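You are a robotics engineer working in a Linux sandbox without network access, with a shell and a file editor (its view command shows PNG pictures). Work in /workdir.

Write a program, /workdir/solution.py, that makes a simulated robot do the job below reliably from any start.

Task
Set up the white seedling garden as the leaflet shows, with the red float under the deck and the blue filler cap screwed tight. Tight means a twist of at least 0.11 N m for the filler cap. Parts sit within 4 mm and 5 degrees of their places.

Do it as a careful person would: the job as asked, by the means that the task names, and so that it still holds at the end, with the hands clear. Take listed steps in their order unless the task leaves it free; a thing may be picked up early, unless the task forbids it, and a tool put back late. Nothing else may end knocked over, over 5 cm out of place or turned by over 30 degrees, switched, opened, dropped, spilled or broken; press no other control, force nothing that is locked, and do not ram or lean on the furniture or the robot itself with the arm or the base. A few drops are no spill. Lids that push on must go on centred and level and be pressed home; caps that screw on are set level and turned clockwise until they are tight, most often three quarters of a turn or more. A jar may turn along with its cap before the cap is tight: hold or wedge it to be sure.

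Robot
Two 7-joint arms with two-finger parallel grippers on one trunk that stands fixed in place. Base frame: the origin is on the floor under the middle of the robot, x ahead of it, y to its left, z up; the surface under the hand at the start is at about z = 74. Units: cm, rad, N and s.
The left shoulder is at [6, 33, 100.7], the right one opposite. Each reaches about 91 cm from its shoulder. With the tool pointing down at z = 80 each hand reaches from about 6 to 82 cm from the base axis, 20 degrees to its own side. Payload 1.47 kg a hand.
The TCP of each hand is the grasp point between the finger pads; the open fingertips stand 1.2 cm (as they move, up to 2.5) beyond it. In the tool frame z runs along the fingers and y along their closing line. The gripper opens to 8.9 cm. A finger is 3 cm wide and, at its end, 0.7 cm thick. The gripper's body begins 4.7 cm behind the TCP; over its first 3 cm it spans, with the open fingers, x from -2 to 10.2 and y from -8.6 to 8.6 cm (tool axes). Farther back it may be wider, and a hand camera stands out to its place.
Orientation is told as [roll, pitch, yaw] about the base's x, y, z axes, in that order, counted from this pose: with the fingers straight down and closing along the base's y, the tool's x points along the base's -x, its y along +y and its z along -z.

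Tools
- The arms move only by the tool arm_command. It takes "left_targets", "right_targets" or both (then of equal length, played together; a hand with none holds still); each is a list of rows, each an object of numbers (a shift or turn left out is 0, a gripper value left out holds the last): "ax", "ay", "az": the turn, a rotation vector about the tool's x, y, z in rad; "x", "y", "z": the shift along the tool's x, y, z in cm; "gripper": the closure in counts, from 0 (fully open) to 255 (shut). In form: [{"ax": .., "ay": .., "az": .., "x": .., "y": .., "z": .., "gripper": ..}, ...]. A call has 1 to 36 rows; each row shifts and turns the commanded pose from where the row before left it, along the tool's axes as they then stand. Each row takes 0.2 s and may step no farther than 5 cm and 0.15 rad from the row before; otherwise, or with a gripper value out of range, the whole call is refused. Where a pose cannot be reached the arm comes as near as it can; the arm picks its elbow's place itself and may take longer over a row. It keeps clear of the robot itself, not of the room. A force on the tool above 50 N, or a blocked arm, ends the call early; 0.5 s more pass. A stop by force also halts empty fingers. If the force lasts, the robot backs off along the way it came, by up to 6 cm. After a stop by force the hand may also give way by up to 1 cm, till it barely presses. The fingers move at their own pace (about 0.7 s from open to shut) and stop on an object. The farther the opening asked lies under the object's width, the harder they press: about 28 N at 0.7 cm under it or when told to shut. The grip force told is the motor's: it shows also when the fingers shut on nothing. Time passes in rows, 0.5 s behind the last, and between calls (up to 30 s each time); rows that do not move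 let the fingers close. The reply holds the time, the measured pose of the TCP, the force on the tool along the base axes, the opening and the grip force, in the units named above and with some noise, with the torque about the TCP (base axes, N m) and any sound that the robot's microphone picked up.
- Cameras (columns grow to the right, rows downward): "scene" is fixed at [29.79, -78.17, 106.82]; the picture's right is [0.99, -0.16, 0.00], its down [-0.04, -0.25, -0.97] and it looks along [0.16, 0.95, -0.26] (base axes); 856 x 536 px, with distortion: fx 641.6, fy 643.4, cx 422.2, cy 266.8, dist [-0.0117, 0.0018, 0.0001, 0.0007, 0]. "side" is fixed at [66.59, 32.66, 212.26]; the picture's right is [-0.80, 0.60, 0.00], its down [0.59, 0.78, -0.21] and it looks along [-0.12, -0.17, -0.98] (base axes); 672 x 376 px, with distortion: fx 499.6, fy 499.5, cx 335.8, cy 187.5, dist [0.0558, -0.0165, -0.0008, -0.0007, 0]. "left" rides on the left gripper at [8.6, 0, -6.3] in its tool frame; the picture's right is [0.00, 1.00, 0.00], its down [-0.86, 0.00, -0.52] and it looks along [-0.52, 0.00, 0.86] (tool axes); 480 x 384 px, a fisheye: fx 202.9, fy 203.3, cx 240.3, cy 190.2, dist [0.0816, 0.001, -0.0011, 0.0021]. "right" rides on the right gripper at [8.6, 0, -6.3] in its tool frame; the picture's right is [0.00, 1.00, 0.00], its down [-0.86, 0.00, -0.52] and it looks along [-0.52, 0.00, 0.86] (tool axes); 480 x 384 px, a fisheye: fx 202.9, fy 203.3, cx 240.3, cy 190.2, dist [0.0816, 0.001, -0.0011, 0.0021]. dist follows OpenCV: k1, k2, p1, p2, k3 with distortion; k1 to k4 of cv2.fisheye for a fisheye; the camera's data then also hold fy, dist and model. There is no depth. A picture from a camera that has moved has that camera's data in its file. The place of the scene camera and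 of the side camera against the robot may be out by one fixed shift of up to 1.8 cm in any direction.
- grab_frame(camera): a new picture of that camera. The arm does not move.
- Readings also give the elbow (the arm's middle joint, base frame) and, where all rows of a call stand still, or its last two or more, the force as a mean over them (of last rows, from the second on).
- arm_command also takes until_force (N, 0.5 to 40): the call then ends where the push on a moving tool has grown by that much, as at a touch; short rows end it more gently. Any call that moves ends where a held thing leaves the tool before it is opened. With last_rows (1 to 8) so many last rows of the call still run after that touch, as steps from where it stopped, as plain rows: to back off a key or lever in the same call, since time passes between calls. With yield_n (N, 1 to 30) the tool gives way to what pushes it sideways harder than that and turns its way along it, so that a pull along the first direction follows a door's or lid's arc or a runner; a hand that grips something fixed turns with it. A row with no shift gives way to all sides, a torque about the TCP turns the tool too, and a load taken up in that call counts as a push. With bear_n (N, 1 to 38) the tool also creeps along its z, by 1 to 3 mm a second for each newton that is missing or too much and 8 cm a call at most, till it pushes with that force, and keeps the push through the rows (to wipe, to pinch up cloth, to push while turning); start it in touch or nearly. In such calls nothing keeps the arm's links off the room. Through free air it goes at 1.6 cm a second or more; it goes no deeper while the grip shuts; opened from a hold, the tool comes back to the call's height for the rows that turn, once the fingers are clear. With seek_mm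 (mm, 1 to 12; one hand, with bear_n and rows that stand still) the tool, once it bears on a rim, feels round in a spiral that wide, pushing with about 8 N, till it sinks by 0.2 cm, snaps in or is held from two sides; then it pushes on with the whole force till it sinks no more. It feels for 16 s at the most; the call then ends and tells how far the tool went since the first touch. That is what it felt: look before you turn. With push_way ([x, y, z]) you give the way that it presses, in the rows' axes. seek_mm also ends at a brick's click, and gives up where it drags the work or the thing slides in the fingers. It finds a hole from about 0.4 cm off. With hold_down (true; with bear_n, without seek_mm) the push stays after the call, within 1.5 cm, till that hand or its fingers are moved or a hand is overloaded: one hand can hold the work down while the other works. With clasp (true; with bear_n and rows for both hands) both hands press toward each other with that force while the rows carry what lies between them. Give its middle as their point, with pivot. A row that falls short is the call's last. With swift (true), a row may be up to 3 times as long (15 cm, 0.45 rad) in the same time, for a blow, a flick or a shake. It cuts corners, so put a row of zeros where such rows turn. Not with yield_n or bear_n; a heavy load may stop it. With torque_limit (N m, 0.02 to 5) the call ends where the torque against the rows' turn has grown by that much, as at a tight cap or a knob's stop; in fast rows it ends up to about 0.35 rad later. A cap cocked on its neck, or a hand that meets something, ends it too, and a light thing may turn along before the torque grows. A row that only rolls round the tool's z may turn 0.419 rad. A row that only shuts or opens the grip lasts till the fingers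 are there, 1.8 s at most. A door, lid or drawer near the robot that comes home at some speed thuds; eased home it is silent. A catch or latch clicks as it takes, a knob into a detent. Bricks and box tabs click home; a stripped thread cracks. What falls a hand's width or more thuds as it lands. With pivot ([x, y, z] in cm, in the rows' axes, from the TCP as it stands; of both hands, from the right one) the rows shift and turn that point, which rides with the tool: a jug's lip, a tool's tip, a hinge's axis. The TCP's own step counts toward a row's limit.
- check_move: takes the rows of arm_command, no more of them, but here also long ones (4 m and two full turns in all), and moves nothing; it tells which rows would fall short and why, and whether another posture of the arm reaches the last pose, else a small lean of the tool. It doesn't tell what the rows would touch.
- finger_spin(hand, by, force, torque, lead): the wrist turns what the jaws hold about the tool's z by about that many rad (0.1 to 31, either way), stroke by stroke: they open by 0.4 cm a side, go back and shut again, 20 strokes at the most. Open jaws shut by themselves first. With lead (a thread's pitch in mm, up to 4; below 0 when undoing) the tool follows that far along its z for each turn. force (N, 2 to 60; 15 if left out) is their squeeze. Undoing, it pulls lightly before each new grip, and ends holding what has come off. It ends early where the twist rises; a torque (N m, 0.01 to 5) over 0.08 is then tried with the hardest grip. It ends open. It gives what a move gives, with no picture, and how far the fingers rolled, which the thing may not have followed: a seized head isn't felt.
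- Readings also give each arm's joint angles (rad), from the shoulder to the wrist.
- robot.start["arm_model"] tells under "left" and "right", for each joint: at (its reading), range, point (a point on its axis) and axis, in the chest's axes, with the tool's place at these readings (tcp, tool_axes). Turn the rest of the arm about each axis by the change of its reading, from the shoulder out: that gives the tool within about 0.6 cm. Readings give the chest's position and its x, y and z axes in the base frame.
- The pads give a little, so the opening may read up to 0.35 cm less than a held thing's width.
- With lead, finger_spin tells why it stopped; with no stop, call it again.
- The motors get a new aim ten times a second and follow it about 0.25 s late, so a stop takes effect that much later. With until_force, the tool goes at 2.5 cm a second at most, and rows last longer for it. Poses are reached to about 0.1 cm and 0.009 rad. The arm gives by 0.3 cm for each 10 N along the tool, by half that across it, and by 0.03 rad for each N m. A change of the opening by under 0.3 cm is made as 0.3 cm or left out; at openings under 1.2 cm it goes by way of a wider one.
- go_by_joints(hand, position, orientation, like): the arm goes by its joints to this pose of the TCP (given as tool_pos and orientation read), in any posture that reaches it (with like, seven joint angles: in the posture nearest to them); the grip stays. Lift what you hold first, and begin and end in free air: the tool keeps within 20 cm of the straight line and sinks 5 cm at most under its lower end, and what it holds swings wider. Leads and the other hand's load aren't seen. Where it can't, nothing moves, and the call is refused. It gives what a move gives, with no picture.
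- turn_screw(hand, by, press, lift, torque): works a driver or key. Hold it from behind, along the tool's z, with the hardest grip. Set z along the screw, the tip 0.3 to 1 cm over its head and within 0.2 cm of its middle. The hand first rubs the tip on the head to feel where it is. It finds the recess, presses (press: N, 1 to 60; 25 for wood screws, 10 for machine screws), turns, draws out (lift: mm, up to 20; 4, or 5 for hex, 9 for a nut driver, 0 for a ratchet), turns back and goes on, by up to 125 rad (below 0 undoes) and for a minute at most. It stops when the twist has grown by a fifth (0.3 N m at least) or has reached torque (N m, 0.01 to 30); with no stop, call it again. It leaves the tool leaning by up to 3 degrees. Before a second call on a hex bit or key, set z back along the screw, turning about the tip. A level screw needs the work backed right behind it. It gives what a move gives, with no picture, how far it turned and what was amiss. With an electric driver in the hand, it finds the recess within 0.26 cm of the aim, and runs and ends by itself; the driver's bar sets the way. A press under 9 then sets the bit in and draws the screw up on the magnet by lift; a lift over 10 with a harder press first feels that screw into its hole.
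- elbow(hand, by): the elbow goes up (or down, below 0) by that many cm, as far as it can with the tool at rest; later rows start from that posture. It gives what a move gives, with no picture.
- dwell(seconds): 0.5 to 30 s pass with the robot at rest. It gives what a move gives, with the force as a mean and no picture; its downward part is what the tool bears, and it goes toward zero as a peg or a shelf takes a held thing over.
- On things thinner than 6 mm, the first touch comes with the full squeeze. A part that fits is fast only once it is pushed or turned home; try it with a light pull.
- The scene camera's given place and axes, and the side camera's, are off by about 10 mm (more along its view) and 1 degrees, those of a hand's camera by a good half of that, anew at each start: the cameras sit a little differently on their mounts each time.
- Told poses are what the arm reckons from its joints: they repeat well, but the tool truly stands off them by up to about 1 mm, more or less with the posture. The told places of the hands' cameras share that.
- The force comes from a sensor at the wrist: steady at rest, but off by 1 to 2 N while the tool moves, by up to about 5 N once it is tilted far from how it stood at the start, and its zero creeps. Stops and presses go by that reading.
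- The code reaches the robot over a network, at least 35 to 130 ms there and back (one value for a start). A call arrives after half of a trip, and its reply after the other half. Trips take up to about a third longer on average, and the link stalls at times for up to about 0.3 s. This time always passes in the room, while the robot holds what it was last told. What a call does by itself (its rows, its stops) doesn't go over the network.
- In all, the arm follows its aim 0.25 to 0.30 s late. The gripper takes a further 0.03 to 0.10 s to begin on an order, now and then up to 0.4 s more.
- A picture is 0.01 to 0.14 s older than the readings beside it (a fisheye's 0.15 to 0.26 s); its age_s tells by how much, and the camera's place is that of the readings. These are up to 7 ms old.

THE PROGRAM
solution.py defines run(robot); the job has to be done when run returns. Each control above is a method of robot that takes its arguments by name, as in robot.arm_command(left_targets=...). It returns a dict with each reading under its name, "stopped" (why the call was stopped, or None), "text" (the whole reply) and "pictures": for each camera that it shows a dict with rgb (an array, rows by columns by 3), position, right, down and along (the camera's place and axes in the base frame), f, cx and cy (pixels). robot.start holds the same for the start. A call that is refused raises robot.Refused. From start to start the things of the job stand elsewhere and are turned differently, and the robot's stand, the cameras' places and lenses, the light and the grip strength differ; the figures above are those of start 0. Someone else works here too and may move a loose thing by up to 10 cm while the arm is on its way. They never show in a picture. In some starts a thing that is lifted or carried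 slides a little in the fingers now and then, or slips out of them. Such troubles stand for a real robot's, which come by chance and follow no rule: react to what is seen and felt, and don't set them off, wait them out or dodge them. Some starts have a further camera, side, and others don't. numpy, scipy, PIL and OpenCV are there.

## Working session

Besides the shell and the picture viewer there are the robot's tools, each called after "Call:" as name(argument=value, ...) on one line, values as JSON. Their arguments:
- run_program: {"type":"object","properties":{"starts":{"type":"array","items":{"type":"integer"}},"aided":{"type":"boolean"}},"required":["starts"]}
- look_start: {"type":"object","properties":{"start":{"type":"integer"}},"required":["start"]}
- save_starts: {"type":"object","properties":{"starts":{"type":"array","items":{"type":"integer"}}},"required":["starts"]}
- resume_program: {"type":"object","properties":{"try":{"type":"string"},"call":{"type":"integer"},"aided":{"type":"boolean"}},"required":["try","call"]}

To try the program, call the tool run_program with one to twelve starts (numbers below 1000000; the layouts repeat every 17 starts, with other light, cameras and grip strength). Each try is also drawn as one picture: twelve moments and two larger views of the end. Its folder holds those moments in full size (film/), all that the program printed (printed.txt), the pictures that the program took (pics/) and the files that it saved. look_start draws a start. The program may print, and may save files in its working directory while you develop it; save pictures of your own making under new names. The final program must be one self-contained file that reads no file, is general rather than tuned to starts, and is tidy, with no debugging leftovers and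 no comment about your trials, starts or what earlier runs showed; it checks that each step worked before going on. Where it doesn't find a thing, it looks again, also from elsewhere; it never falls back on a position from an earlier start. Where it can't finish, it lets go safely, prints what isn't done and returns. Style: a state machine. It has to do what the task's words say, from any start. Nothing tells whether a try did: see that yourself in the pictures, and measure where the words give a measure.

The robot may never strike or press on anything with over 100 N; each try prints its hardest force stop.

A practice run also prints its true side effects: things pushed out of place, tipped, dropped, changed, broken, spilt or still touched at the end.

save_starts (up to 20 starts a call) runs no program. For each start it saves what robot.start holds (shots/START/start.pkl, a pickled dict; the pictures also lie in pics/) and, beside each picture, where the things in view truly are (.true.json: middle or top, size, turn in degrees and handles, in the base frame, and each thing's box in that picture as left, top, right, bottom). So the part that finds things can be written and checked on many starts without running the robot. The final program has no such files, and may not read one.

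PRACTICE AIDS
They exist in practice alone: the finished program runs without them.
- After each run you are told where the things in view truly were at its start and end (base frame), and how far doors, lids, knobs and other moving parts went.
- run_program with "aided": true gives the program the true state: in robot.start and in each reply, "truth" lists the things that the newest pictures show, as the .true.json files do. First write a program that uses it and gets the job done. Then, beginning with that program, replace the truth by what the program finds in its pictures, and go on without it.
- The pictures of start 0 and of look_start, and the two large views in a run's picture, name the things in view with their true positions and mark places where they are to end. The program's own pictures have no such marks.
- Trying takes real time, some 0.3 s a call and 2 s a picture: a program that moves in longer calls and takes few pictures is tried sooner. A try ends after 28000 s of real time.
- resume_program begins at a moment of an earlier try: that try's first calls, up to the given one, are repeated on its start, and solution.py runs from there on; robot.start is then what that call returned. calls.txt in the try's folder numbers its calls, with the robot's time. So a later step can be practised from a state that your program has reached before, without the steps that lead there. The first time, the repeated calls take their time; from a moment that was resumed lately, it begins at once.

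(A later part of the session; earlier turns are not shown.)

```bash
cd /workdir && cat src/g_*.py
```

```text
# ---------------------------------------------------------------- moving a hand

CAMERA_SPOT, CAMERA_LEAN = np.array([8.65, 0.0, -6.3]), 0.544
GRIP_COUNTS = ((0.0, 0.6, 1.2, 2.6, 4.68, 6.81, 8.89), (255, 240, 220, 180, 120, 60, 0))
MOST_ROWS, GIVE, LOOKING_OPENING = 36, 0.06, 8.0
SLANT_CHOICES = np.array([0, -0.25, 0.2])
JOINT_REACH = np.array([1, 1, 1, 1, 0.5, 0.5, 0.2])
CLUTTER = block(200, 300, 0, TABLE + 7.2, x=115)


def rows_between(start, goal, step=4.0):
    """The rows of arm_command that lead straight from one pose to another."""
    spin = turn_of(inverse(start) @ goal)
    shift = start[:3, :3].T @ (goal - start)[:3, 3]
    count = min(int(max(norm(shift) / step, norm(spin) / 0.13)) + 1, MOST_ROWS)
    values = [np.r_[turn(-spin * k / count) @ shift, spin] / count for k in range(count)]
    return [dict(zip(("x", "y", "z", "ax", "ay", "az"), row.tolist())) for row in values]


class Hand:
    """One arm with its gripper and camera."""

    def __init__(self, room, side):
        self.room, self.side, self.riders = room, side, []
        self.arm = Arm(room.readings, side)
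        self.home, self.aim, self.trail = self.joints, self.frame, [self.joints]
        self.correction, self.doubt, self.wood = np.eye(4), 0.8, np.zeros(3)

    def reading(self, name):
        return np.array(self.room.readings[f"{self.side}_{name}"], float)

    @property
    def other(self):
        return self.room.hands[self.side == "left"]

    @property
    def frame(self):
        rotation = Rotation.from_euler("xyz", self.reading("orientation")).as_matrix()
        return pose(self.reading("tool_pos"), rotation @ TOOL_DOWN)

    @property
    def joints(self):
        return self.reading("joint angles")

    @property
    def opening(self):
        return float(self.reading("gripper_width"))

    @property
    def grips(self):
        """Whether the fingers press on something."""
        return self.opening > 0.15 and self.reading("grip_force") > 5

    def beads(self, opening=None):
        return np.vstack([PALM_BEADS, finger_beads(self.opening if opening is None else opening)])

    def solids(self, joints):
        centres, radii = self.arm.spheres(joints[None], self.beads()[::2])
        return [peg(r, z - r, z + r, x, y) for (x, y, z), r in zip(centres[0], radii)]

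    # Planning

    def gaps(self, joints, obstacles, spheres):
        """How far each sphere of the arm and hand keeps from the obstacles, in each posture."""
        centres, radii = self.arm.spheres(joints, spheres)
        gaps = obstacles.distance(centres) - radii
        own = len(self.arm.bulk)
        trunk = Bodies([peg(9, 0, self.arm.shoulder[2] + 6, *self.arm.shoulder[:2])])
        gaps[:, own:] = np.minimum(gaps[:, own:], trunk.distance(centres[:, own:]) - radii[own:])
        return gaps

    def postures(self, strokes, obstacles, spheres):
        """For each stroke, a row of tool poses, the cost and first posture of its best way."""
        strokes, ways = np.asarray(strokes), len(ELBOW_OFFSETS)
        goals, offsets = np.repeat(strokes, ways, axis=0), np.tile(ELBOW_OFFSETS, len(strokes))
        wrists = goals[..., :3, 3] - 24.7 * goals[..., :3, 2]
        alive = np.flatnonzero((norm(wrists - self.arm.shoulder) < 72.5).all(axis=1))
        costs, first = 0.02 * np.abs(offsets), self.arm.seeds(goals[:, 0])
        joints, own = first[alive], len(self.arm.bulk)
        for k in range(goals.shape[1]):
            if not len(alive):
                break
            joints, good = self.arm.solve(goals[alive, k], joints, None if k else offsets[alive])
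            if not k:
                first[alive] = joints
                costs[alive] += 0.04 * np.abs(joints - self.joints).sum(axis=1)
            gaps = self.gaps(joints, obstacles, spheres)
            cramped = np.maximum(1 - gaps[:, :own].min(axis=1) / 4, 0) ** 2
            cramped += np.maximum(1 - gaps[:, own:].min(axis=1) / 1.0, 0) ** 2
            cramped += np.maximum(1 - self.arm.slack(joints) / 0.5, 0) ** 2
            cramped += np.maximum(1 - np.abs(joints[:, 5]) / 0.4, 0) ** 2
            costs[alive] += 3 * cramped / goals.shape[1]
            good &= gaps.min(axis=1) > 0
            alive, joints = alive[good], joints[good]
        costs[np.setdiff1d(np.arange(len(costs)), alive)] = np.inf
        best = np.argmin(costs.reshape(-1, ways), axis=1) + ways * np.arange(len(strokes))
        return costs[best], first[best]

    def swing_room(self, centre, sense, spheres, obstacles):
        """How far the tool can turn about the upright line through a point, up to half a turn."""
        joints, about = self.joints[None], pose(centre)
        for angle in sense * np.arange(1, 22) * 0.15:
            goal = about @ upright(0, 0, 0, angle) @ inverse(about) @ self.frame
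            joints, good = self.arm.solve(goal[None], joints)
            if not good[0] or self.gaps(joints, obstacles, spheres).min() < 0:
                break
        return angle - sense * 0.15

    def lifted(self, joints):
        """Postures with the tool raised, and drawn in a little where the arm is stretched."""
        tool = self.arm.tools(joints[None])[0]
        inward = (self.arm.shoulder - tool[:3, 3]) * (1, 1, 0)
        inward = unit(inward) * np.clip((norm(inward) - 55) / 40, 0, 0.4)
        found = []
        for height in (4, 8, 13, 19, 26):
            goal = pose(height * (UP + inward * (height > 4))) @ tool
            (joints,), (good,) = self.arm.solve(goal[None], joints[None])
            found += [joints] * bool(good)
        return found

    def detours(self, start, goal):
        """High postures between two others, with the elbow in all its places, and the way back."""
        middle = self.arm.tools((start + goal)[None] / 2)[0]
        spots = [(*middle[:2, 3], middle[2, 3] + 8), (42, 20 * self.arm.sign, TABLE + 40)]
        tools = np.repeat([pose(spot, middle[:3, :3]) for spot in spots], len(ELBOW_OFFSETS), 0)
        joints, _ = self.arm.solve(tools, self.arm.seeds(tools), np.tile(ELBOW_OFFSETS, 2))
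        joints[:, 6] = (start[6] + goal[6]) / 2
        return [*joints[self.arm.slack(joints) > 0.12], *self.trail[-5:-1] * (not self.riders)]

    def leg(self, start, goal):
        """Postures from one to another; with a load they keep it level and on a straight line."""
        ends = self.arm.tools(np.array([start, goal]))
        count = int(norm((ends[1] - ends[0])[:3, 3]) / 12 + np.abs(goal - start)[:6].max()) + 1
        shares = np.linspace(0, 1, 1 + (count if self.riders else 1))[:, None]
        joints = start + shares * (goal - start)
        if len(joints) > 2:
            tools, wanted = self.arm.tools(joints), ends[0] + shares[..., None] * (ends[1] - ends[0])
            for tool, between in zip(tools, wanted):
                upward = tool[:3, :3] @ unit(between[2, :3])
                tool[:] = pose(between[:3, 3], turn(np.cross(upward, UP)) @ tool[:3, :3])
            solved, good = self.arm.solve(tools[1:-1], joints[1:-1])
            joints[1:-1][good] = solved[good]
        return joints

    def sweep(self, postures):
        """The postures that the arm passes; None if the tool would stray or sag on the way."""
        passed = []
        for start, goal in zip(postures, postures[1:]):
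            shares = np.linspace(0, 1, 4 + int(np.abs(goal - start) @ JOINT_REACH / 0.04))[:, None]
            passed.append(start + shares * (goal - start))
            path = self.arm.tools(passed[-1])[:, :3, 3]
            if (norm(path - path[0] - shares * (path[-1] - path[0])).max() > 15
                    or path[:, 2].min() < min(path[0, 2], path[-1, 2]) - 3.5):
                return None
        return np.vstack(passed)

    def route(self, goal):
        """The postures to stop at on the way to a goal posture."""
        start, spheres = self.joints, self.beads()
        for load in self.riders:
            spheres = np.vstack([spheres, beads(load.solids(self.frame))])
        solids = self.room.obstacles(self)
        near, wide = Bodies(solids), Bodies(solids + [CLUTTER])
        ends = self.gaps(np.array([start, goal]), near, spheres)
        wanted = np.r_[np.zeros(len(self.arm.bulk)), np.full(len(spheres), 1.2)]
        sides = [[start] + self.lifted(start), [goal] + self.lifted(goal), self.detours(start, goal)]
        nodes = np.vstack(sides)
        side = np.repeat([0, 1, 2], [len(postures) for postures in sides])
        spans = np.abs(nodes[:, None] - nodes) @ JOINT_REACH
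        places = self.arm.tools(nodes)[:, :3, 3]
        lengths, last, legs = spans + 0.3, len(sides[0]), {}

        def passable(a, b):
            legs[a, b] = self.leg(nodes[a], nodes[b])
            joints = self.sweep(legs[a, b])
            short = norm((places[a] - places[b])[:2]) < 4 and spans[a, b] < 0.3
            local = short or side[a] == side[b] < 2
            allowed = np.min([wanted] + [ends[k] - 0.3 for k in {side[a], side[b]} - {2}
                                         if local or {a, b} & {0, last}], axis=0)
            return joints is not None and (self.gaps(joints, near if local else wide, spheres) > allowed).all()

        while True:
            _, before = dijkstra(lengths, indices=last, return_predecessors=True)
            chain = [0]
            while chain[-1] not in (last, -9999):
                chain.append(before[chain[-1]])
            if chain[-1] != last:
                raise Unreachable(f"the {self.side} arm has no clear way")
            for a, b in zip(chain, chain[1:]):
                if (a, b) not in legs and not passable(a, b):
                    lengths[a, b] = lengths[b, a] = np.inf
                    break
            else:
                return np.vstack([legs[pair][1:] for pair in zip(chain, chain[1:])])

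    # Acting

    def travel(self, goal):
        """Go to a posture through free air."""
        for joints in self.route(goal):
            tool = self.arm.tools(joints[None])[0]
            angles = Rotation.from_matrix(tool[:3, :3] @ TOOL_DOWN).as_euler("xyz")
            stopped = self.room.call("go_by_joints", hand=self.side, position=tool[:3, 3].tolist(),
                                     orientation=angles.tolist(), like=joints.tolist())
            self.aim = tool
            self.trail.append(joints)
            if stopped or self.riders and not self.grips:
                raise Setback(f"the {self.side} arm was stopped, or lost its load, on its way")

    def command(self, rows, **options):
        """Play rows; tells why they were cut short, if they were."""
        stopped = self.room.call("arm_command", **{self.side + "_targets": rows}, **options)
        if stopped or "bear_n" in options:
            self.aim = self.frame
        return stopped

    def shift(self, goal, step=4.0, **options):
        """Move the tool straight to a pose."""
        miss = inverse(self.frame) @ self.aim
        start = self.aim if norm(miss[:3, 3]) + 20 * norm(turn_of(miss)) < 0.25 else self.frame
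        self.aim = goal
        return self.command(rows_between(start, goal, step), **options)

    def swing(self, centre, angle, step, **options):
        """Turn the tool about the upright line through a point."""
        count = min(int(abs(angle) / step) + 1, MOST_ROWS)
        row = dict(zip(("ax", "ay", "az"), (self.frame[2, :3] * angle / count).tolist()))
        pivot = carry(inverse(self.frame), centre).tolist()
        self.aim = upright(*centre, angle) @ pose(-centre) @ self.aim
        return self.command([row] * count, pivot=pivot, **options)

    def bearing(self, force):
        """The options that make the tool push straight down with a force."""
        return {"bear_n": force, "push_way": (-self.frame[2, :3]).tolist()}

    def twist(self, centre):
        """The mean torque on the tool about the upright line through a point."""
        self.room.call("dwell", seconds=0.5)
        lever = (self.frame[:3, 3] - centre) / 100
        return (self.reading("torque") + np.cross(lever, self.reading("wrist_force")))[2]

    def press(self, force, **options):
        self.command([{"z": 0.0}] * 4, **self.bearing(force), **options)

    def ease(self):
        """Take the strain of a push off the arm, so that it won't sink when the fingers open."""
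        self.command(rows_between(self.frame, raised(self.frame, GIVE * self.reading("wrist_force")[2])))
        self.aim = self.frame

    def set_opening(self, opening):
        self.command([{"gripper": int(round(np.interp(opening, *GRIP_COUNTS)))}])

    def picture(self):
        self.room.call("dwell", seconds=0.5)
        return View(self, self.room.robot.grab_frame(camera=self.side)["pictures"][self.side])

    def look_at(self, point, distance, bearing, slant):
        """Take a picture of a point, looking along about this bearing and this far off upright."""
        tools = []
        for heading, lean in product(bearing + np.array([0, -0.3, 0.3]), slant + SLANT_CHOICES):
            rotation = turn(heading * UP) @ turn((0, CAMERA_LEAN - lean, 0)) @ TOOL_DOWN
            sight = rotation @ (-np.sin(CAMERA_LEAN), 0, np.cos(CAMERA_LEAN))
            tools.append([pose(point - distance * sight - rotation @ CAMERA_SPOT, rotation)])
        obstacles = Bodies(self.room.obstacles(self) + [CLUTTER])
        costs, joints = self.postures(tools, obstacles, self.beads(FULL_OPENING) + (0, 0, 0, 1.5))
        costs += np.tile(0.2 * np.arange(len(SLANT_CHOICES)), 3)
        if np.isinf(costs.min()):
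            raise Unreachable(f"the {self.side} camera can't be brought into place")
        self.travel(joints[np.argmin(costs)])
        if self.opening < LOOKING_OPENING - 0.3:
            self.set_opening(LOOKING_OPENING)
        return self.picture()

    def look_round(self, point, distance, bearings, slant=0.55):
        """Pictures of a point from each of the bearings that the hand can take."""
        views = []
        for bearing in bearings:
            with suppress(Unreachable):
                views.append(self.look_at(np.array(point), distance, bearing, slant))
        return views

    def rest(self):
        """Go out of the other hand's way."""
        y = min(32, self.room.wall - 22) if self.side == "left" else -46
        if norm(self.frame[:3, 3] - (30, y, 114)) > 2:
            tools = [[upright(30, y, 114, yaw) @ pose(rotation=TOOL_DOWN)] for yaw in range(6)]
            costs, joints = self.postures(tools, Bodies(self.room.obstacles(self)), self.beads())
            self.travel(joints[np.argmin(costs)])
        self.home = self.joints
```

```bash
cd /workdir && cat src/h_*.py src/i_*.py
```

```text
# ---------------------------------------------------------------- the room as it is known

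WALL_BEHIND_EDGE = 3.0
STANDING = pose((0, 0, TABLE))
FOUND, FAINT = 0.4, 0.3
# How far a part may be off in the fingers: if it has kept its place, if it is long, if it has slid.
HELD = np.array([0.06, 0.04, 0.06, 0.003, 0.006, 0.003])
HELD_LONG = np.array([0.08, 0.06, 0.15, 0.015, 0.03, 0.006])
SLID = np.array([0.5, 0.0, 0.5, 0.0, 0.11, 0.0])
# Room kept free for tall things until they have been found.
UNSURVEYED = [block(200, 300, 0, TABLE + 20, x=125), block(200, 300, 0, TABLE + 28, x=168)]


def standing(doubt):
    """The spread of a thing that stands where it is thought to, give or take the doubt."""
    return np.array([doubt, doubt, 0, 0, 0, 0.06 * doubt])


def loose(kind, doubt):
    """The spread, in its own axes, of a thing that may be off in every way."""
    swing = doubt / max(norm(beads(kind.solids)[:, :3].std(axis=0)), 2) / 2
    return np.array([doubt, doubt, doubt, swing, swing, swing * (kind.places < ROUND)])


def with_mount(shift, share=1.0):
    """The spread of a standing thing's place together with that of a camera's mount."""
    return np.diag([shift, shift, 0, 0, 0, 0.06 * shift] + [0.4 * share] * 3
                   + [0.01 * share] * 3)[:, [0, 1, 5, 6, 7, 8, 9, 10, 11]]


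def likest_turn(kind, yaw):
    """The nearest turn about its z after which a thing of the kind looks the same."""
    return yaw - wrap(yaw, 2 * np.pi / kind.places) * (kind.places < ROUND)


def is_at(thing, frame):
    """Whether the thing has the given place, or one that looks the same."""
    alike = likest_turn(thing.kind, yaw_of(inverse(frame) @ thing.frame))
    moved = carry(frame @ upright(0, 0, 0, alike) @ inverse(thing.frame), thing.outline)
    return norm(moved - thing.outline).max() < 0.6


def fit_from(frames, thing, views, others, spread, pivot=None):
    """The best match of a thing that is fitted from each of the frames. Nothing is changed."""
    believed, matches = thing.frame, []
    for thing.frame in frames:
        about = pose(thing.middle, thing.frame[:3, :3]) if pivot is None else pivot
        matches.append(fit(thing, views, others, spread, about))
    thing.frame = believed
    return max(matches, key=lambda match: match.weight)


class Room:
    """The robot, its latest readings and the things that it has found or misses."""

    def __init__(self, robot):
        self.robot, self.readings = robot, robot.start
        self.left, self.right = self.hands = [Hand(self, side) for side in HANDS]
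        self.things, self.missing, self.unknown = [], {}, UNSURVEYED
        self.tank = self.top = None
        views = [View(hand, robot.start["pictures"][hand.side]) for hand in self.hands]
        for view in views:
            tints, shown = view.plan(GRID[50:130:2, 50:240:2], TABLE)
            wooden = shown & (norm(tints[..., :2] - (0.27, 0.38)) < 0.2)
            view.hand.wood = np.median(tints[wooden], axis=0)
        self.first_views = views
        self.find_table(views[:1])

    def call(self, control, **arguments):
        """Use one of the robot's controls; tells why it was stopped, if it was."""
        self.readings = getattr(self.robot, control)(**arguments)
        return self.readings["stopped"]

    def scenery(self, but=()):
        """The solids of all known things but the given ones."""
        return [solid for thing in self.things if thing not in but
                for solid in placed(thing.frame, thing.kind.solids)]

    def obstacles(self, hand, but=(), later=False):
        """All that a hand and its load must keep clear of, now or once the other is at rest."""
        room = [block(400, 400, 0, TABLE), block(400, 100, 0, 300, y=self.wall + 50), *self.unknown]
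        for thing, haunts in self.missing.items():
            more = 10 * bool(thing.riders)
            room += [solid._replace(half=solid.half + (more, more, 0), radius=solid.radius + more)
                     for frame in haunts for solid in placed(frame, thing.solids(thing.frame))]
        other = hand.other.solids(hand.other.home if later else hand.other.joints)
        return room + other + self.scenery([*but, *hand.riders])

    def is_free(self, thing, margin):
        """Whether the thing's core keeps so far from all other things."""
        others = Bodies(self.scenery(thing.group()) + [block(1, 1, 0, 1)])
        return others.distance(beads(thing.solids())[:, :3]).min() > margin

    def find_table(self, views):
        """Find the table top's extent, where the wood's colour ends; the wall is at its left."""
        wooden = shown = 0
        for view in views:
            tints, seen = view.plan(GRID, TABLE)
            wooden += seen & (norm(tints[..., :2]) < 0.17) & (tints[..., 2] > -0.2)
            shown += seen
        evidence = wooden - 0.4 * shown
        left = 200 + np.argmax(np.cumsum(evidence[60:120, 200:].sum(axis=0)))
        depth = np.cumsum(evidence[:, left - 40:left - 4].sum(axis=1))
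        front, back = np.argmin(depth[:80]), np.argmax(depth)
        self.top = np.array([GRID[[front, back], 0, 0], GRID[0, [0, left], 1]])

    @property
    def wall(self):
        return self.top[1, 1] + WALL_BEHIND_EDGE

    def floors(self):
        """The heights and areas of the places that a part may lie on: the table and the tank."""
        floors = [(TABLE, self.top + (2, -2))]
        if self.tank in self.things:
            covered = any(rider.kind is DECK for rider in self.tank.riders)
            reach = np.abs(self.tank.frame[:2, :2]) @ (15, 5.5)
            floors.append((TABLE + (LEDGE + PLATE if covered else FLOOR),
                           self.tank.frame[:2, 3:] + np.outer(reach, (-1, 1))))
        return floors

    def look(self, point, distance, bearings=(-1, 0, 1), slant=0.55, ahead=None):
        """Pictures of a point from several sides, by the nearest free hand that can take them."""
        views = []
        hands = sorted(self.hands, key=lambda hand: norm(hand.frame[:3, 3] - point))
        for farther, hand in product((0, 12), hands):
            if len(views) < 2 and not hand.riders:
                if not hand.other.riders:
                    hand.other.rest()
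                middle = np.arctan2(*(point - hand.arm.shoulder)[1::-1]) if ahead is None else ahead
                views += hand.look_round(point, distance + farther, middle + np.array(bearings), slant)
        return views

    # Measuring what is where it should be

    def refit(self, thing, views, doubt):
        """Measure where a thing is, first with what it stands on; what isn't there is missed."""
        root = thing.root()
        for each, spread in [(root, standing(doubt))] + [(thing, standing(0.1))] * (thing is not root):
            others, pivot = self.scenery(each.group()), pose(each.middle)
            match = fit(each, views, others, spread, pivot, alone=each is not root)
            if match.share > FOUND:
                each.frame = match.frame
            latest = fit(each, views[-1:], others, standing(0.05), pivot)
            if latest.share < FAINT and latest.count > 20:
                self.miss(each)
                raise Setback(f"the {each.name} isn't where it was")

    def is_seated(self, part, views):
        """Whether the views show the part at its seat rather than anywhere near it."""
        others, pivot = self.scenery(part.group()), pose(part.middle, part.frame[:3, :3])
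        seated, best = (fit(part, views, others, loose(part.kind, doubt), pivot, alone=True)
                        for doubt in (0.06, 0.5))
        share = max(seated.share, best.share * is_at(part, best.frame))
        return share > max(part.kind.least, best.share - 0.15)

    def orient(self, thing, views, spread):
        """Settle which way round a nearly symmetrical thing stands."""
        frames = thing.frame, thing.frame @ upright(0, 0, 0, np.pi)
        thing.frame = fit_from(frames, thing, views, self.scenery([thing]), spread).frame

    def calibrate(self, hand, deck, views, deck_doubt, mount_doubt=1.0):
        """Find how the hand's camera truly sits, from views of the deck from several sides."""
        views = [view for view in views if view.hand is hand]
        spread = with_mount(deck_doubt, mount_doubt)
        for batch in [[view] for view in views] + [views]:
            if batch is views:
                spread = with_mount(0.1, 0.3)
            match = fit(deck, batch, self.scenery([deck]), spread)
            if match.share > 0.6:
                deck.frame, hand.correction, spread = match.frame, match.correction, match.spread
        if match.share < 0.6:
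            raise Setback(f"the {hand.side} camera's pictures of the deck don't agree")
        hand.doubt = 0.2

    # Finding what isn't

    def miss(self, thing, *haunts):
        """Take a thing out of the room, and note the frames at which it may yet be."""
        thing.mount(None)
        self.things = [other for other in self.things if other not in thing.group()]
        self.missing[thing] = haunts or [thing.frame]

    def take_stock(self, views):
        """Miss the loose parts that the views should show and don't."""
        for thing in self.things:
            if thing.kind.grips and not thing.base:
                match = fit(thing, views, self.scenery([thing]), standing(0.2), pose(thing.middle))
                if match.count > 60 and match.share < FAINT:
                    self.miss(thing)

    def find(self, thing, views, area, rest=STANDING, yaws=None, tries=5):
        """Ratings and frames of the places where a thing like this one seems to rest."""
        others, believed, found = self.scenery(thing.group()), thing.frame, []
        doubt = 0.5 if thing.kind.places == ROUND else 1.0
        turns = thing.kind.places < ROUND or rest[2, 2] ** 2 < 0.9
        spread = np.array([doubt, doubt, 0, 0, 0, 0.08 * turns])
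        for thing.frame, score in spot(thing, views, others, rest, area, yaws):
            if tries and self.is_free(thing, -0.05):
                match, tries = fit(thing, views, others, spread, pose(thing.middle)), tries - 1
                if match.share > FOUND and match.hits > 20:
                    found.append((match.share * score ** 0.3, match.frame))
        thing.frame = believed
        return sorted(found, key=lambda pair: -pair[0])

    def add(self, make, views, count=1, area=None, **options):
        """Find so many things of a sort standing on the table; tells those that weren't found."""
        wanted = [make() for _ in range(count)]
        area = self.top + (2, -2) if area is None else area
        for _, frame in self.find(make(), views, area, tries=6 + 2 * count, **options):
            if wanted:
                wanted[0].frame = frame
                if self.is_free(wanted[0], 0.2):
                    self.things += wanted.pop(0).group()
        return wanted

    def pin_down(self, thing, views):
        """Measure how a thing lies about where it is thought to be; tells whether it is there."""
        kind, others = thing.kind, self.scenery(thing.group())
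        hull = Hull(kind, views, others, thing.middle)
        free = fit_from([thing.frame, *hull.guesses(12)], thing, views, others, loose(kind, 0.4))
        centre, rests = carry(inverse(thing.frame), thing.middle), []
        for thing.frame in thing.frame, free.frame:
            floor = min((floor for floor, _ in self.floors()), key=lambda floor: abs(floor - thing.floor))
            for lean in {0, *kind.leans}:
                step = 0.52 if 0 < lean < INVERTED else 7 if kind.places == ROUND else np.pi
                for yaw in yaw_of(thing.frame) + np.arange(0, 6, step):
                    frame = upright(0, 0, 0, yaw) @ resting(kind, lean, floor)
                    rests.append(pose((*(thing.middle - carry(frame, centre))[:2], 0)) @ frame)
        level = fit_from(rests, thing, views, others, np.array([0.6, 0.6, 0, 0, 0, 0.13]), pose(thing.middle))
        match = free if free.weight > level.weight + 0.08 * level.count else level
        roll = np.arctan2(-match.frame[2, 1], -match.frame[2, 0]) * (match is free)
        thing.frame = match.frame @ upright(0, 0, 0, likest_turn(kind, roll))
        self.filled = hull.fill(thing.frame)
        return match.share > kind.least + 0.1

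    def refind(self, thing, views):
        """Look for a missing thing in the views, and make sure of it from close by."""
        guesses = [guess for floor, area in self.floors() for lean in {0, *thing.kind.leans}
                   for guess in self.find(thing, views, area, resting(thing.kind, lean, floor), tries=3)]
        for frame in self.missing[thing]:
            near = fit_from([frame, raised(frame, 1.2)], thing, views, self.scenery(thing.group()),
                            loose(thing.kind, 0.6))
            guesses += [(near.share, near.frame)] * int(near.share > FOUND)
        tried = []
        for _, thing.frame in sorted(guesses, key=lambda pair: -pair[0]):
            if len(tried) < 2 and all(norm(thing.middle - point) > 3 for point in tried):
                tried.append(thing.middle)
                close = self.look(thing.middle, 42 if thing.riders else 22)
                there = self.pin_down(thing, close + views[-3:])
                stayed = any(norm((thing.frame - frame)[:3, 3]) < 2 for frame in self.missing[thing])
                if there and (stayed or self.is_free(thing, -0.3)):
                    del self.missing[thing]
                    self.things += thing.group()
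                    return


# ---------------------------------------------------------------- the leaflet's steps

# A part goes to its seat on the part of an earlier step, its base. It comes in from lead above
# the seat. It is pressed home with push, after feeling round by seek if it lands on a rim. Where
# the fingers don't fit it is let go at drop above the seat, and from up to fall if it has slid.
# A long part hides its base from the hand's camera.
Step = namedtuple("Step", "name kind base seat lead push seek drop fall long",
                  defaults=(0, 0, 0, 0, False))
PLACES = ("at the float's end", "in the middle", "at the cap's end")


def in_holes(kind, z, lead, **options):
    return [Step(f"{kind.name} {place}", kind, "deck", pose((x, HOLE_Y, z)), lead, **options)
            for place, x in zip(PLACES, HOLE_XS)]


STAGES = [
    [Step("float", FLOAT, "tank", pose((STEM_X, HOLE_Y, FLOOR)), 1.7, drop=0.1, fall=1.5)],
    [Step("deck", DECK, "tank", pose((0, 0, LEDGE)), 2.7, push=6, long=True)],
    [Step("filler cap", CAP, "deck", pose((NECK_X, HOLE_Y, 0.65)), 1.6, push=7, seek=4, drop=0.7)],
    in_holes(CUP, PLATE - 3.75, 3.75, drop=0.8, fall=3.0),
    in_holes(PLUG, PLATE - 3.35, 4.6, drop=0.7, fall=6.0),
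    in_holes(DOME, PLATE + 0.4, 3.0, push=7, seek=4),
    [Step(kind.name, kind, "deck", upright(x, RAIL_Y, 0.7, np.pi / 2), 1.2, push=5)
     for kind, x in zip(MARKERS, HOLE_XS)],
    [Step(f"post {place}", POST, "tank", pose((x, 0, 3.0)), 3.5, push=8, seek=4)
     for place, x in zip(PLACES[::2], (-SOCKET_X, SOCKET_X))],
    [Step("lamp bar", BAR, "tank", pose((0, 0, 18.3)), 1.7, push=8, seek=4, long=True)]]


def aside(kind, seat):
    """A step of no stage, that puts a part down so that it can be gripped anew."""
    return Step(kind.name, kind, None, seat, 0, drop=0.1, fall=5.0)


# ---------------------------------------------------------------- choosing a grip

# A tool that is tilted about its closing line reaches farther, and can stand a lying part up.
# Above zero the camera is on top.
TILTS = (0.0, 0.15, -0.15, 0.3, -0.3, 0.38, -0.38, 0.45, -0.45, 0.52, 0.6, 0.69, 0.78, 0.9)
RIGHTING_TILTS = (0.0, 0.3, -0.3, 0.6, -0.6, 0.8, 1.0, 1.15)
PICK_RISE, RELEASE_ROOM, DRAW = 9.0, 0.8, 5.0
LEANING, TOPPLED = 0.12, 0.6

# hold is the tool's pose in the part's frame. With a slide, the part is only drawn so far. Once
# a plan is under way, the hand may come closer to things by leeway than it was planned to.
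Plan = namedtuple("Plan", "cost hand grip hold slide leeway", defaults=(None, 0))
# A straight way down to a part, or a seat, at frame; joints is the posture at its top.
Way = namedtuple("Way", "cost frame joints")


def hold_of(grip, tilt):
    """The tool's pose with the fingers' lowest corner at the grip's point."""
    level = unit(np.cross(grip.closing, UP))
    heading = np.c_[level, grip.closing, np.cross(level, grip.closing)]
    rotation = heading @ turn((0, tilt, 0)) @ TOOL_DOWN
    tip = grip.point + heading @ (-0.85 * np.sin(tilt), 0, 1.5 * abs(np.sin(tilt)))
    return pose(tip - fingertip(grip.width) * rotation[:, 2], rotation)


def holds_for(part):
    """The costs, grips and holds with which a part can be taken as it stands, leans or lies."""
    lean = lean_of(part.frame)
    holds = [(3 * abs(tilt) + grip.cost, grip, hold_of(grip, tilt))
             for tilt in TILTS for grip in part.kind.grips if lean < TOPPLED]
    for grip in part.kind.pinches if lean > LEANING else []:
        waist, closing = carry(part.frame, grip.point), part.frame[:3, :3] @ grip.closing
        deep = np.clip(waist[2] - part.floor - 0.25, -0.1, 1.2)
        tilts = RIGHTING_TILTS if deep > 0.1 else [0]
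        for depth, sign, tilt in product({deep, min(deep, 0.3)}, (1, -1), tilts):
            if abs(closing[2]) < 0.55:
                pinch = grip._replace(point=waist - depth * UP, closing=sign * closing)
                hold = inverse(part.frame) @ hold_of(pinch, tilt)
                slant = np.arccos(np.clip(-hold[2, 2], -1, 1))
                holds.append((grip.cost + 2 * (deep - depth + 1) + abs(tilt) + 1.5 * slant ** 2, grip, hold))
    return sorted(holds, key=lambda option: option[0])


def descent(rise):
    return np.outer((1, 0.6, 0.3, 0), rise * UP)


def best_way(plan, kind, frames, path, openings, obstacles):
    """The best of the frames, all alike, at which the hand can follow a path with its hold.

    On the neck, the cap needs a little room to turn anticlockwise and much to turn clockwise.
    """
    strokes = [[pose(offset) @ frame @ plan.hold for offset in path] for frame in frames]
    spheres = np.vstack([PALM_BEADS] + [finger_beads(opening) for opening in openings])
    costs, joints = plan.hand.postures(strokes, Bodies(obstacles), spheres - (0, 0, 0, plan.leeway))
    if kind is CAP and frames[0][2, 3] > TABLE + LEDGE:
        free = np.cumprod([np.roll(np.isfinite(costs), k) for k in range(-1, 9)], axis=0)
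        costs += np.where(free[3], 0.4 * np.sum(free == 0, axis=0), np.inf)
    best = np.argmin(costs)
    return Way(costs[best], frames[best], joints[best])


def spins(count):
    return [upright(0, 0, 0, 2 * np.pi * k / count) for k in range(count)]


def way_to_part(plan, part, obstacles):
    places = part.kind.places if abs(part.frame[2, 2]) > np.cos(TOPPLED) else 1
    path = descent(PICK_RISE)
    if plan.slide is not None:
        path = np.vstack([path, plan.slide / 2, plan.slide + path[::-2]])
    return best_way(plan, part.kind, [part.frame @ spin for spin in spins(places)], path,
                    (plan.grip.opening, plan.grip.width), obstacles)


def way_to_seat(plan, step, seat, obstacles):
    rise = max(step.lead + 3, step.drop + 2, TABLE + RIM + 3 - seat[2, 3]) - step.drop
    places = step.kind.places if lean_of(seat) < TOPPLED else ROUND
    frames = [pose(seat[:3, 3] + step.drop * UP) @ spin @ pose(rotation=seat[:3, :3])
              for spin in spins(places)]
    return best_way(plan, step.kind, frames, descent(rise), [plan.grip.width + RELEASE_ROOM], obstacles)


def plan_for(room, part, step, seat):
    """The hand and hold that serve best both to take the part and to seat it, or None."""
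    best = Plan(np.inf, None, None, None)
    obstacles = {hand: room.obstacles(hand, [part], later=True) for hand in room.hands}
    for (cost, grip, hold), hand in product(holds_for(part), room.hands):
        plan = Plan(cost + max(0, -hand.arm.sign * part.frame[1, 3]) / 20, hand, grip, hold)
        if plan.cost + 0.5 < best.cost:
            plan = plan._replace(cost=plan.cost + way_to_part(plan, part, obstacles[hand]).cost)
        if plan.cost + 0.5 < best.cost:
            plan = plan._replace(cost=plan.cost + way_to_seat(plan, step, seat, obstacles[hand]).cost)
            best = min(best, plan, key=lambda plan: plan.cost)
    return best if best.hand else None


def plan_to_draw(room, part, step, seat):
    """A plan to slide a flat part, with the shut fingers on it, to where it can be taken."""
    if part.kind not in (CAP, BAR) or abs(part.frame[2, 2]) < 0.99:
        return None
    start, spheres = part.frame, beads(part.solids())
    others = Bodies(room.scenery([part]) + [block(2 * room.top[0, 0], 400, 0, 300)])
    top = np.r_[part.middle[:2], part.outline[:, 2].max()]
    for bearing in np.pi + np.array([0, -0.8, 0.8, -1.6, 1.6]):
        slide = DRAW * turn(bearing * UP)[:, 0]
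        passed = spheres[:, :3] + np.linspace(0, slide, 8)[:, None]
        gaps = (others.distance(passed) - spheres[:, 3]).min(axis=1)
        part.frame = pose(slide) @ start
        helps = gaps.min() > min(gaps[0], 0.5) - 0.1 and plan_for(room, part, step, seat)
        part.frame, plans = start, []
        for tilt, yaw, hand in product(TILTS if helps else [], range(4), room.hands):
            level, closing, _ = turn((yaw_of(start) + yaw * np.pi / 2) * UP).T
            grip = Grip(top - 1.3 * np.sign(tilt) * level, closing, 0, 0)
            if yaw < 4 / part.kind.places:
                plan = Plan(0, hand, grip, inverse(start) @ hold_of(grip, tilt), slide)
                way = way_to_part(plan, part, room.obstacles(hand, [part], later=True))
                plans += [plan._replace(cost=way.cost + 3 * abs(tilt))] * int(way.cost < np.inf)
        if plans:
            return min(plans, key=lambda plan: plan.cost)
    return None
```

```bash
cd /workdir && cat src/j_*.py
```

```text
# ---------------------------------------------------------------- the state machine

TOUCH, TIGHT, SEATED, LEEWAY = 4.0, 0.2, 0.4, 0.25
MOST_SETBACKS, MOST_STROKES = 7, 40
# The cap would lift the deck, unless it is first turned back so far past where it was set on.
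UNHOOK = 0.25
# How to go about a part, best first, and whether it is then bound for its seat or for the table.
PLANNERS = ((plan_for, True), (plan_to_draw, True), (plan_for, False), (plan_to_draw, False))
# Where to aim in turn, against the seat, when a part lands on a rim.
FEEL = ((0, 0), (0.15, 0), (-0.15, 0), (0, 0.15), (0, -0.15), (0.3, 0), (-0.3, 0))
# Shifts along the tool's x and z, and turns about its y, by which a part may have slid.
SMALL_SLIDES = list(product((-1.2, 0, 1.2), (-1.2, 0, 1.2), (0,)))
ALL_SLIDES = list(product((-1.6, 0, 1.6), (-4.5, -3, -1.5, 0, 1.5), (-0.8, -0.4, 0, 0.4, 0.8)))


class Job:
    """Each state is a method that returns the next state; a Setback leads to recover."""

    def __init__(self, robot):
        self.room = Room(robot)
        self.placed, self.spots, self.setbacks, self.record = {}, [], 0, 0
        self.step = self.part = self.plan = self.origin = self.held = self.heading = None
        self.targets, self.views, self.misses, self.strokes, self.usual_share = [], [], 0, 0, 1.0

    def run(self, state):
        while state:
            try:
                state = state()
            except (Setback, self.room.robot.Refused) as trouble:
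                print(f"Setback: {trouble}")
                self.setbacks += 1
                state = self.recover if self.setbacks < MOST_SETBACKS else self.finish

    @property
    def hand(self):
        return self.plan.hand

    def open_steps(self):
        """The steps that are still to do, stage by stage."""
        stages = ([step for step in stage if step.name not in self.placed] for stage in STAGES)
        return [stage for stage in stages if stage]

    def seat_of(self, step):
        return self.placed[step.base].frame @ step.seat if step.base else step.seat

    def targets_for(self, step, part):
        """Where the part may be taken, best first: its seat, or places left free on the table."""
        stands, targets, others = 0 in part.kind.leans, [], Bodies(self.room.scenery([part]))
        leans = (LYING, 0) if not stands else (0, LYING)[:len(part.kind.leans)]
        for lean, spot in product(leans, self.spots):
            seat = raised(spot, -spot[2, 3]) @ resting(part.kind, lean, TABLE)
            spheres = beads(placed(seat, part.kind.solids))
            if (others.distance(spheres[:, :3]) - spheres[:, 3]).min() > 2:
                targets.append(aside(part.kind, seat))
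        return [step] * (not stands or lean_of(part.frame) < TOPPLED) + targets

    def lookouts(self):
        """Points over the table, on each hand's side, that show all of it between them."""
        return [np.array([x, y, TABLE]) for x in (58, 72, 46) for y in (-22, 24)]

    # Finding the parts

    def survey(self):
        """Find all things on the table, and how the hands' cameras sit."""
        room = self.room
        room.things, room.unknown, views = [], UNSURVEYED, list(room.first_views)
        for hand, point in zip((room.right, room.left), self.lookouts()[2 * (self.setbacks % 3):]):
            views += hand.look_round(point, 44, (0, hand.arm.sign * np.pi / 2, np.pi))
            hand.rest()
        deck, tank = Thing(DECK), Thing(TANK)
        for deck.frame, _ in spot(deck, views, [], STANDING, room.top)[:1]:
            room.orient(deck, views[2:3], with_mount(1.0))
        room.things.append(deck)
        room.calibrate(room.right, deck, views, 1.0)
        room.calibrate(room.left, deck, views, 0.1)
        room.find_table([view for view in views if view.hand is room.left])
        if room.add(lambda: Thing(BAR), views) + room.add(lambda: tank, views) + room.add(loaded_rack, views):
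            raise Setback("the tank, the lamp bar or the rack isn't to be seen")
        room.orient(tank, views, standing(0.3))
        behind = (tank.frame[0, 3] + 5, room.top[0, 1] - 10), room.top[1]
        room.add(leaflet, views, 2, behind, yaws=np.arange(-1.8, -1.3, 0.05))
        room.unknown = []
        for hand in room.hands:
            close = hand.look_round(deck.frame[:3, 3], 22, np.arange(4) * np.pi / 2)
            hand.rest()
            room.calibrate(hand, deck, close, 0.1, 0.3)
            views += close
        for kind, count in ((FLOAT, 1), (CAP, 1), (CUP, 3), (PLUG, 3), (DOME, 3)):
            room.missing.update((part, []) for part in room.add(lambda: Thing(kind), views, count))
        room.tank = self.placed["tank"] = tank
        self.setbacks = 0
        return self.choose

    def search(self):
        """Look for what is missing: first round where it was last known, then all over."""
        room, views = self.room, []
        last = [np.r_[thing.middle[:2], TABLE] for thing, haunts in room.missing.items() if haunts]
        for point, distance in [(point, 34) for point in last[:1]] + [(point, 44) for point in self.lookouts()]:
            views = views[-3:] + room.look(point, distance)
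            if views:
                room.take_stock(views)
                for thing in list(room.missing):
                    room.refind(thing, views)
            if not room.missing:
                return self.examine if self.plan and self.hand.riders else self.choose
        print(f"The {next(iter(room.missing)).name} is nowhere to be seen.")
        return self.finish

    # Taking a part to its seat

    def choose(self):
        """Take up the next open step, with the part that has farthest to go."""
        room = self.room
        if room.missing:
            return self.search
        if not self.open_steps():
            return self.finish
        options = [(step, part, self.targets_for(step, part)) for step in self.open_steps()[0]
                   for part in room.things if part.kind is step.kind and part not in self.placed.values()]
        for step, part, _ in options:
            if step.kind is not CAP and is_at(part, self.seat_of(step)):
                part.mount(self.placed[step.base], step.seat)
                self.placed[step.name] = part
                return self.choose
        options.sort(key=lambda option: -norm((self.seat_of(option[0]) - option[1].frame)[:3, 3]))
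        attempts = [(planner, part, targets[index:]) for planner, direct in PLANNERS
                    for step, part, targets in options for index, target in enumerate(targets)
                    if (target is step) == direct]
        for planner, self.part, self.targets in attempts:
            self.step = self.targets[0]
            self.plan = planner(room, self.part, self.step, self.seat_of(self.step))
            if self.plan:
                self.plan = self.plan._replace(leeway=LEEWAY)
                return self.approach
        print(f"No hand has a way to take the {self.part.name}.")
        return self.finish

    def approach(self):
        """Bring the open hand over the part, and see whether it is still there."""
        room, hand, part = self.room, self.hand, self.part
        hand.other.rest()
        if self.step.long:
            seat = self.seat_of(self.step)
            views = hand.look_round(seat[:3, 3], 20, yaw_of(seat) + np.array([0, np.pi]))
            room.refit(room.tank, views or room.look(seat[:3, 3], 26), 0.5)
        way = way_to_part(self.plan, part, room.obstacles(hand, [part]))
        if np.isinf(way.cost):
            return self.reconsider()
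        part.frame = way.frame
        hand.set_opening(self.plan.grip.opening)
        hand.travel(way.joints)
        self.views = [hand.picture()]
        room.refit(part, self.views, 0.5)
        return self.grasp if self.plan.slide is None else self.draw

    def grasp(self):
        """Reach in with another look on the way, close the fingers and lift the part."""
        room, hand, part = self.room, self.hand, self.part
        grip, hold = self.plan.grip, self.plan.hold
        hand.shift(raised(part.frame @ hold, 7.5))
        for height in (3.5, 0):
            if hand.shift(raised(part.frame @ hold, height), until_force=TOUCH):
                raise Setback(f"the hand met something on its way to the {part.name}")
            self.views.append(hand.picture())
            room.refit(part, self.views, 0.1)
        hand.shift(part.frame @ hold)
        if (part.middle - part.floor)[2] < 0.3:
            hand.shift(raised(hand.frame, -0.5), step=0.1, until_force=2)
            hand.shift(raised(hand.frame, 0.1))
        hand.set_opening(0)
        if abs(hand.opening - grip.width + 0.15) > 0.45:
            raise Setback(f"the fingers didn't close on the {part.name}")
        if not part.base and lean_of(part.frame) < 0.02 and part.floor < TABLE + 0.1:
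            self.spots.append(part.frame)
            self.spots = sorted(self.spots, key=lambda spot: norm(spot[:2, 3] - (45, 0)))[:4]
        self.origin, self.misses, self.usual_share = part.frame, 0, 1.0
        self.targets.append(aside(part.kind, part.frame))
        part.mount(hand)
        part.local = pose((0, -carry(part.local, grip.point)[1], 0)) @ part.local
        if part.kind is CAP and self.step.base and is_at(part, raised(self.seat_of(self.step), 0.35)):
            return self.tighten
        if hand.shift(raised(hand.frame, PICK_RISE), step=2.5) or not hand.grips:
            raise Setback(f"the {part.name} didn't come along")
        return self.carry

    def carry(self):
        """Bring the part over the first of its targets that it can reach as it is held."""
        room, hand = self.room, self.hand
        self.held = self.part.local
        plan = self.plan._replace(hold=inverse(self.held))
        for target in self.targets:
            seat = self.seat_of(target)
            for drop in np.arange(target.drop, max(target.drop, target.fall) + 0.1, 0.7):
                self.step = target._replace(drop=drop)
                way = way_to_seat(plan, self.step, seat, room.obstacles(hand))
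                if np.isfinite(way.cost):
                    self.heading = pose(rotation=seat[:3, :3].T @ way.frame[:3, :3])
                    with suppress(Unreachable):
                        hand.travel(way.joints)
                        return self.aim if target.base else self.put_down
        raise Setback(f"there is no way to put the {self.part.name} anywhere")

    def goal(self, height):
        """The tool's pose that holds the part so high over its seat."""
        seat = self.seat_of(self.step) @ pose((*FEEL[self.misses % len(FEEL)], 0)) @ self.heading
        return raised(seat, height) @ inverse(self.part.local)

    def height(self):
        """How far the held part is above where the fingers should bring it."""
        return (self.part.frame - self.seat_of(self.step))[2, 3] - self.step.drop

    def fit_load(self, views, others, slides):
        """The matches of the held part where it is thought to be, and where it may have slid."""
        hand, part = self.hand, self.part
        held = HELD_LONG if part.kind in (DECK, BAR) else HELD
        kept = fit(part, views, others, held, hand.frame)
        if kept.share > 0.75:
            return kept, kept
        frames = [hand.frame @ nudge((x, 0, z, 0, swing, 0)) @ part.local for x, z, swing in slides]
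        return kept, fit_from(frames, part, views, others, np.maximum(SLID, held), hand.frame)

    def aim(self):
        """Measure the seat, and the part in the fingers, and line them up."""
        room, hand, part, step = self.room, self.hand, self.part, self.step
        views = []
        for doubt in (0.5, 0.1):
            views.append(hand.picture())
            part.local = self.held
            if not hand.grips:
                raise Setback(f"the {part.name} isn't in the hand")
            kept, slid = self.fit_load([view.carried() for view in views], [], SMALL_SLIDES)
            if kept.share < min(self.usual_share - 0.15, max(0.45, slid.share - 0.22)):
                self.usual_share = kept.share
                raise Setback(f"the {part.name} seems to have slid in the fingers")
            if kept.share > (0.55 if step.long else 0.7):
                part.frame = kept.frame
            if not step.long:
                room.refit(room.tank, views, doubt)
            if hand.shift(self.goal(max(step.lead, step.drop) + 0.7), until_force=TOUCH):
                raise Setback(f"the {part.name} met something over its seat")
        return self.seat

    def seat(self):
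        """Lower the part into its seat; if it stays on a rim, aim anew, a little to one side."""
        hand, step = self.hand, self.step
        hand.shift(self.goal(step.drop - 0.4 * bool(step.push)), step=0.2, until_force=TOUCH)
        if step.push:
            seek = {"seek_mm": step.seek} if step.seek and self.height() > SEATED else {}
            hand.press(step.push, **seek)
            hand.ease()
        if not hand.grips:
            raise Setback(f"the {step.name} slipped out")
        if -0.3 < self.height() < (SEATED if step.push else max(SEATED, (step.lead - step.drop) / 2)):
            self.strokes = 0
            return self.tighten if step.kind is CAP else self.release
        if step.kind is CAP:
            hand.swing(self.part.middle, UNHOOK, 0.09)
        hand.shift(raised(hand.frame, step.lead + 2.5 - step.drop - self.height()), step=0.5)
        self.misses += 1
        if self.misses == len(FEEL):
            raise Setback(f"the {step.name} doesn't go in")
        return self.examine if self.misses == (1 if step.seek else 3) else self.aim

    def tighten(self):
        """Turn the cap clockwise, stroke by stroke, bearing down so that the tank stays put."""
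        room, hand, cap = self.room, self.hand, self.part
        grip, hold = self.plan.grip, self.plan.hold
        centre = self.seat_of(self.step)[:3, 3] + 0.15 * UP
        obstacles = Bodies(room.obstacles(hand, room.tank.group()))
        for self.strokes in range(self.strokes + 1, self.strokes + MOST_STROKES):
            slack, first = hand.twist(centre), hand.frame
            angle = hand.swing_room(centre, -1, hand.beads(), obstacles) + 0.3
            if angle < 0 and hand.swing(centre, angle, 0.09, torque_limit=0.15, **hand.bearing(6)):
                for _ in range(7):
                    hand.swing(centre, -0.06, 0.03, **hand.bearing(6))
                    if hand.twist(centre) - slack > TIGHT:
                        hand.ease()
                        if self.strokes > 1:
                            return self.release
                        hand.swing(centre, yaw_of(first @ inverse(hand.frame)) % (2 * np.pi) + UNHOOK, 0.09)
                        raise Setback("the cap is cocked on its neck")
            hand.ease()
            hand.set_opening(grip.width + RELEASE_ROOM)
            hand.shift(upright(*centre, yaw_of(cap.frame)) @ hold)
            hand.swing(centre, hand.swing_room(centre, 1, hand.beads(), obstacles), 0.14)
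            hand.shift(upright(*centre, yaw_of(cap.frame)) @ hold)
            hand.set_opening(0)
            cap.local = inverse(hold)
            if not hand.grips:
                break
        self.let_go()
        raise Setback("the cap doesn't get tight")

    def let_go(self):
        hand = self.hand
        hand.set_opening(self.plan.grip.width + RELEASE_ROOM)
        self.part.mount(None)
        hand.shift(raised(hand.frame, 7), step=2)

    def release(self):
        self.let_go()
        self.part.mount(self.placed[self.step.base], self.step.seat)
        return self.check

    def check(self):
        """See that the part has its seat; at a stage's end, that all in sight still have theirs."""
        room, part, kind = self.room, self.part, self.step.kind
        views, stage_done = [self.hand.picture()], len(self.open_steps()[0]) == 1
        self.placed[self.step.name] = part
        room.refit(room.tank, views, 0.4)
        if stage_done or not room.is_seated(part, views):
            views += room.look(room.tank.middle + 4 * UP, 30 if kind in (POST, BAR) else 24,
                               (-0.6, 0.6), 0.55 if kind is FLOAT else 0.8,
                               wrap(yaw_of(room.tank.frame) + np.pi / 2, np.pi))
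            room.refit(room.tank, views, 0.1)
            kinds = [kind] if self.open_steps() else [FLOAT, DOME, *MARKERS, POST, BAR]
            for name, other in list(self.placed.items()):
                if other.kind in kinds and not room.is_seated(other, views):
                    room.miss(self.placed.pop(name))
        if room.missing:
            raise Setback(f"the {next(iter(room.missing)).name} isn't in its seat")
        if len(self.placed) > self.record:
            self.record, self.setbacks = len(self.placed), 0
        return self.choose

    # Mending what went wrong

    def examine(self):
        """Have the other hand's camera tell how the part sits in the fingers."""
        room, hand, part = self.room, self.hand, self.part
        own = hand.picture()
        views = room.look(part.middle, 24, (-1.2, -0.4, 0.4, 1.2), 1.0)
        hand.other.rest()
        others = room.scenery([part]) + hand.solids(hand.joints)
        kept, slid = self.fit_load([own] + views, others, ALL_SLIDES)
        if not hand.grips:
            raise Setback(f"the {part.name} isn't in the hand")
        if slid.share > max(kept.share + 0.08, FOUND):
            part.frame = slid.frame
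            self.usual_share = fit(part, [own], [], HELD, hand.frame).share
        elif kept.share > FOUND:
            part.frame = kept.frame
        if views and self.step.long:
            room.refit(room.tank, views, 0.3)
        return self.carry

    def draw(self):
        """Press on a part that the fingers can't get round, and slide it into the open."""
        hand, part, plan = self.hand, self.part, self.plan
        hand.shift(raised(part.frame @ plan.hold, 2), until_force=TOUCH)
        if not hand.shift(raised(part.frame @ plan.hold, -0.7), step=0.2, until_force=TOUCH):
            raise Setback(f"the fingers didn't come down on the {part.name}")
        start = hand.frame
        hand.shift(pose(plan.slide) @ start, step=0.4, **hand.bearing(8))
        part.frame = pose((hand.frame - start)[:3, 3] * (1, 1, 0)) @ part.frame
        hand.shift(raised(hand.frame, PICK_RISE))
        self.room.refit(part, [hand.picture()], 0.8)
        return self.reconsider()

    def reconsider(self):
        """Choose anew after a move that brought no part to its seat."""
        self.setbacks += 1
        return self.choose if self.setbacks < MOST_SETBACKS else self.finish

    def put_down(self):
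        """Set the part on the table, and see how it comes to rest."""
        hand = self.hand
        self.misses = 0
        hand.shift(self.goal(self.step.drop + 3))
        hand.shift(self.goal(self.step.drop - 1), step=0.3, until_force=TOUCH)
        hand.ease()
        self.let_go()
        self.room.miss(self.part)
        return self.reconsider()

    def recover(self):
        """Get the hand clear. A held part is carried on, or put down; any other is looked for."""
        room, part = self.room, self.part
        if not room.tank:
            return self.survey
        if self.plan and self.hand.riders and self.hand.grips:
            self.hand.shift(raised(self.hand.frame, 3), until_force=8)
            if room.missing:
                return self.search
            if self.misses >= len(FEEL) or self.setbacks > 2:
                self.targets = [target for target in self.targets if not target.base] or self.targets
            return self.examine
        if self.plan and part not in self.placed.values():
            if self.hand.opening < self.plan.grip.width + 0.3:
                self.hand.set_opening(self.plan.grip.width + RELEASE_ROOM)
            if self.hand.frame[2, 3] < part.middle[2] + 8:
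                self.hand.shift(raised(self.hand.frame, 8), until_force=8)
            if self.hand.riders:
                room.miss(part, self.origin, self.seat_of(self.step))
            elif part in room.things:
                room.miss(part)
        return self.choose

    def finish(self):
        """Leave the hands empty and clear, and tell what isn't done."""
        troubles = (Setback, self.room.robot.Refused)
        for hand in self.room.hands:
            with suppress(*troubles):
                if hand.riders:
                    hand.shift(raised(hand.frame, TABLE - self.part.floor), step=0.5, until_force=TOUCH)
                    self.let_go()
        for hand in sorted(self.room.hands, key=lambda hand: -hand.frame[0, 3]):
            with suppress(*troubles):
                hand.rest()
        left = [step.name for stage in self.open_steps() for step in stage]
        print("Not done: " + ", ".join(left) if left else "The garden is set up.")


def run(robot):
    job = Job(robot)
    job.run(job.survey)
```

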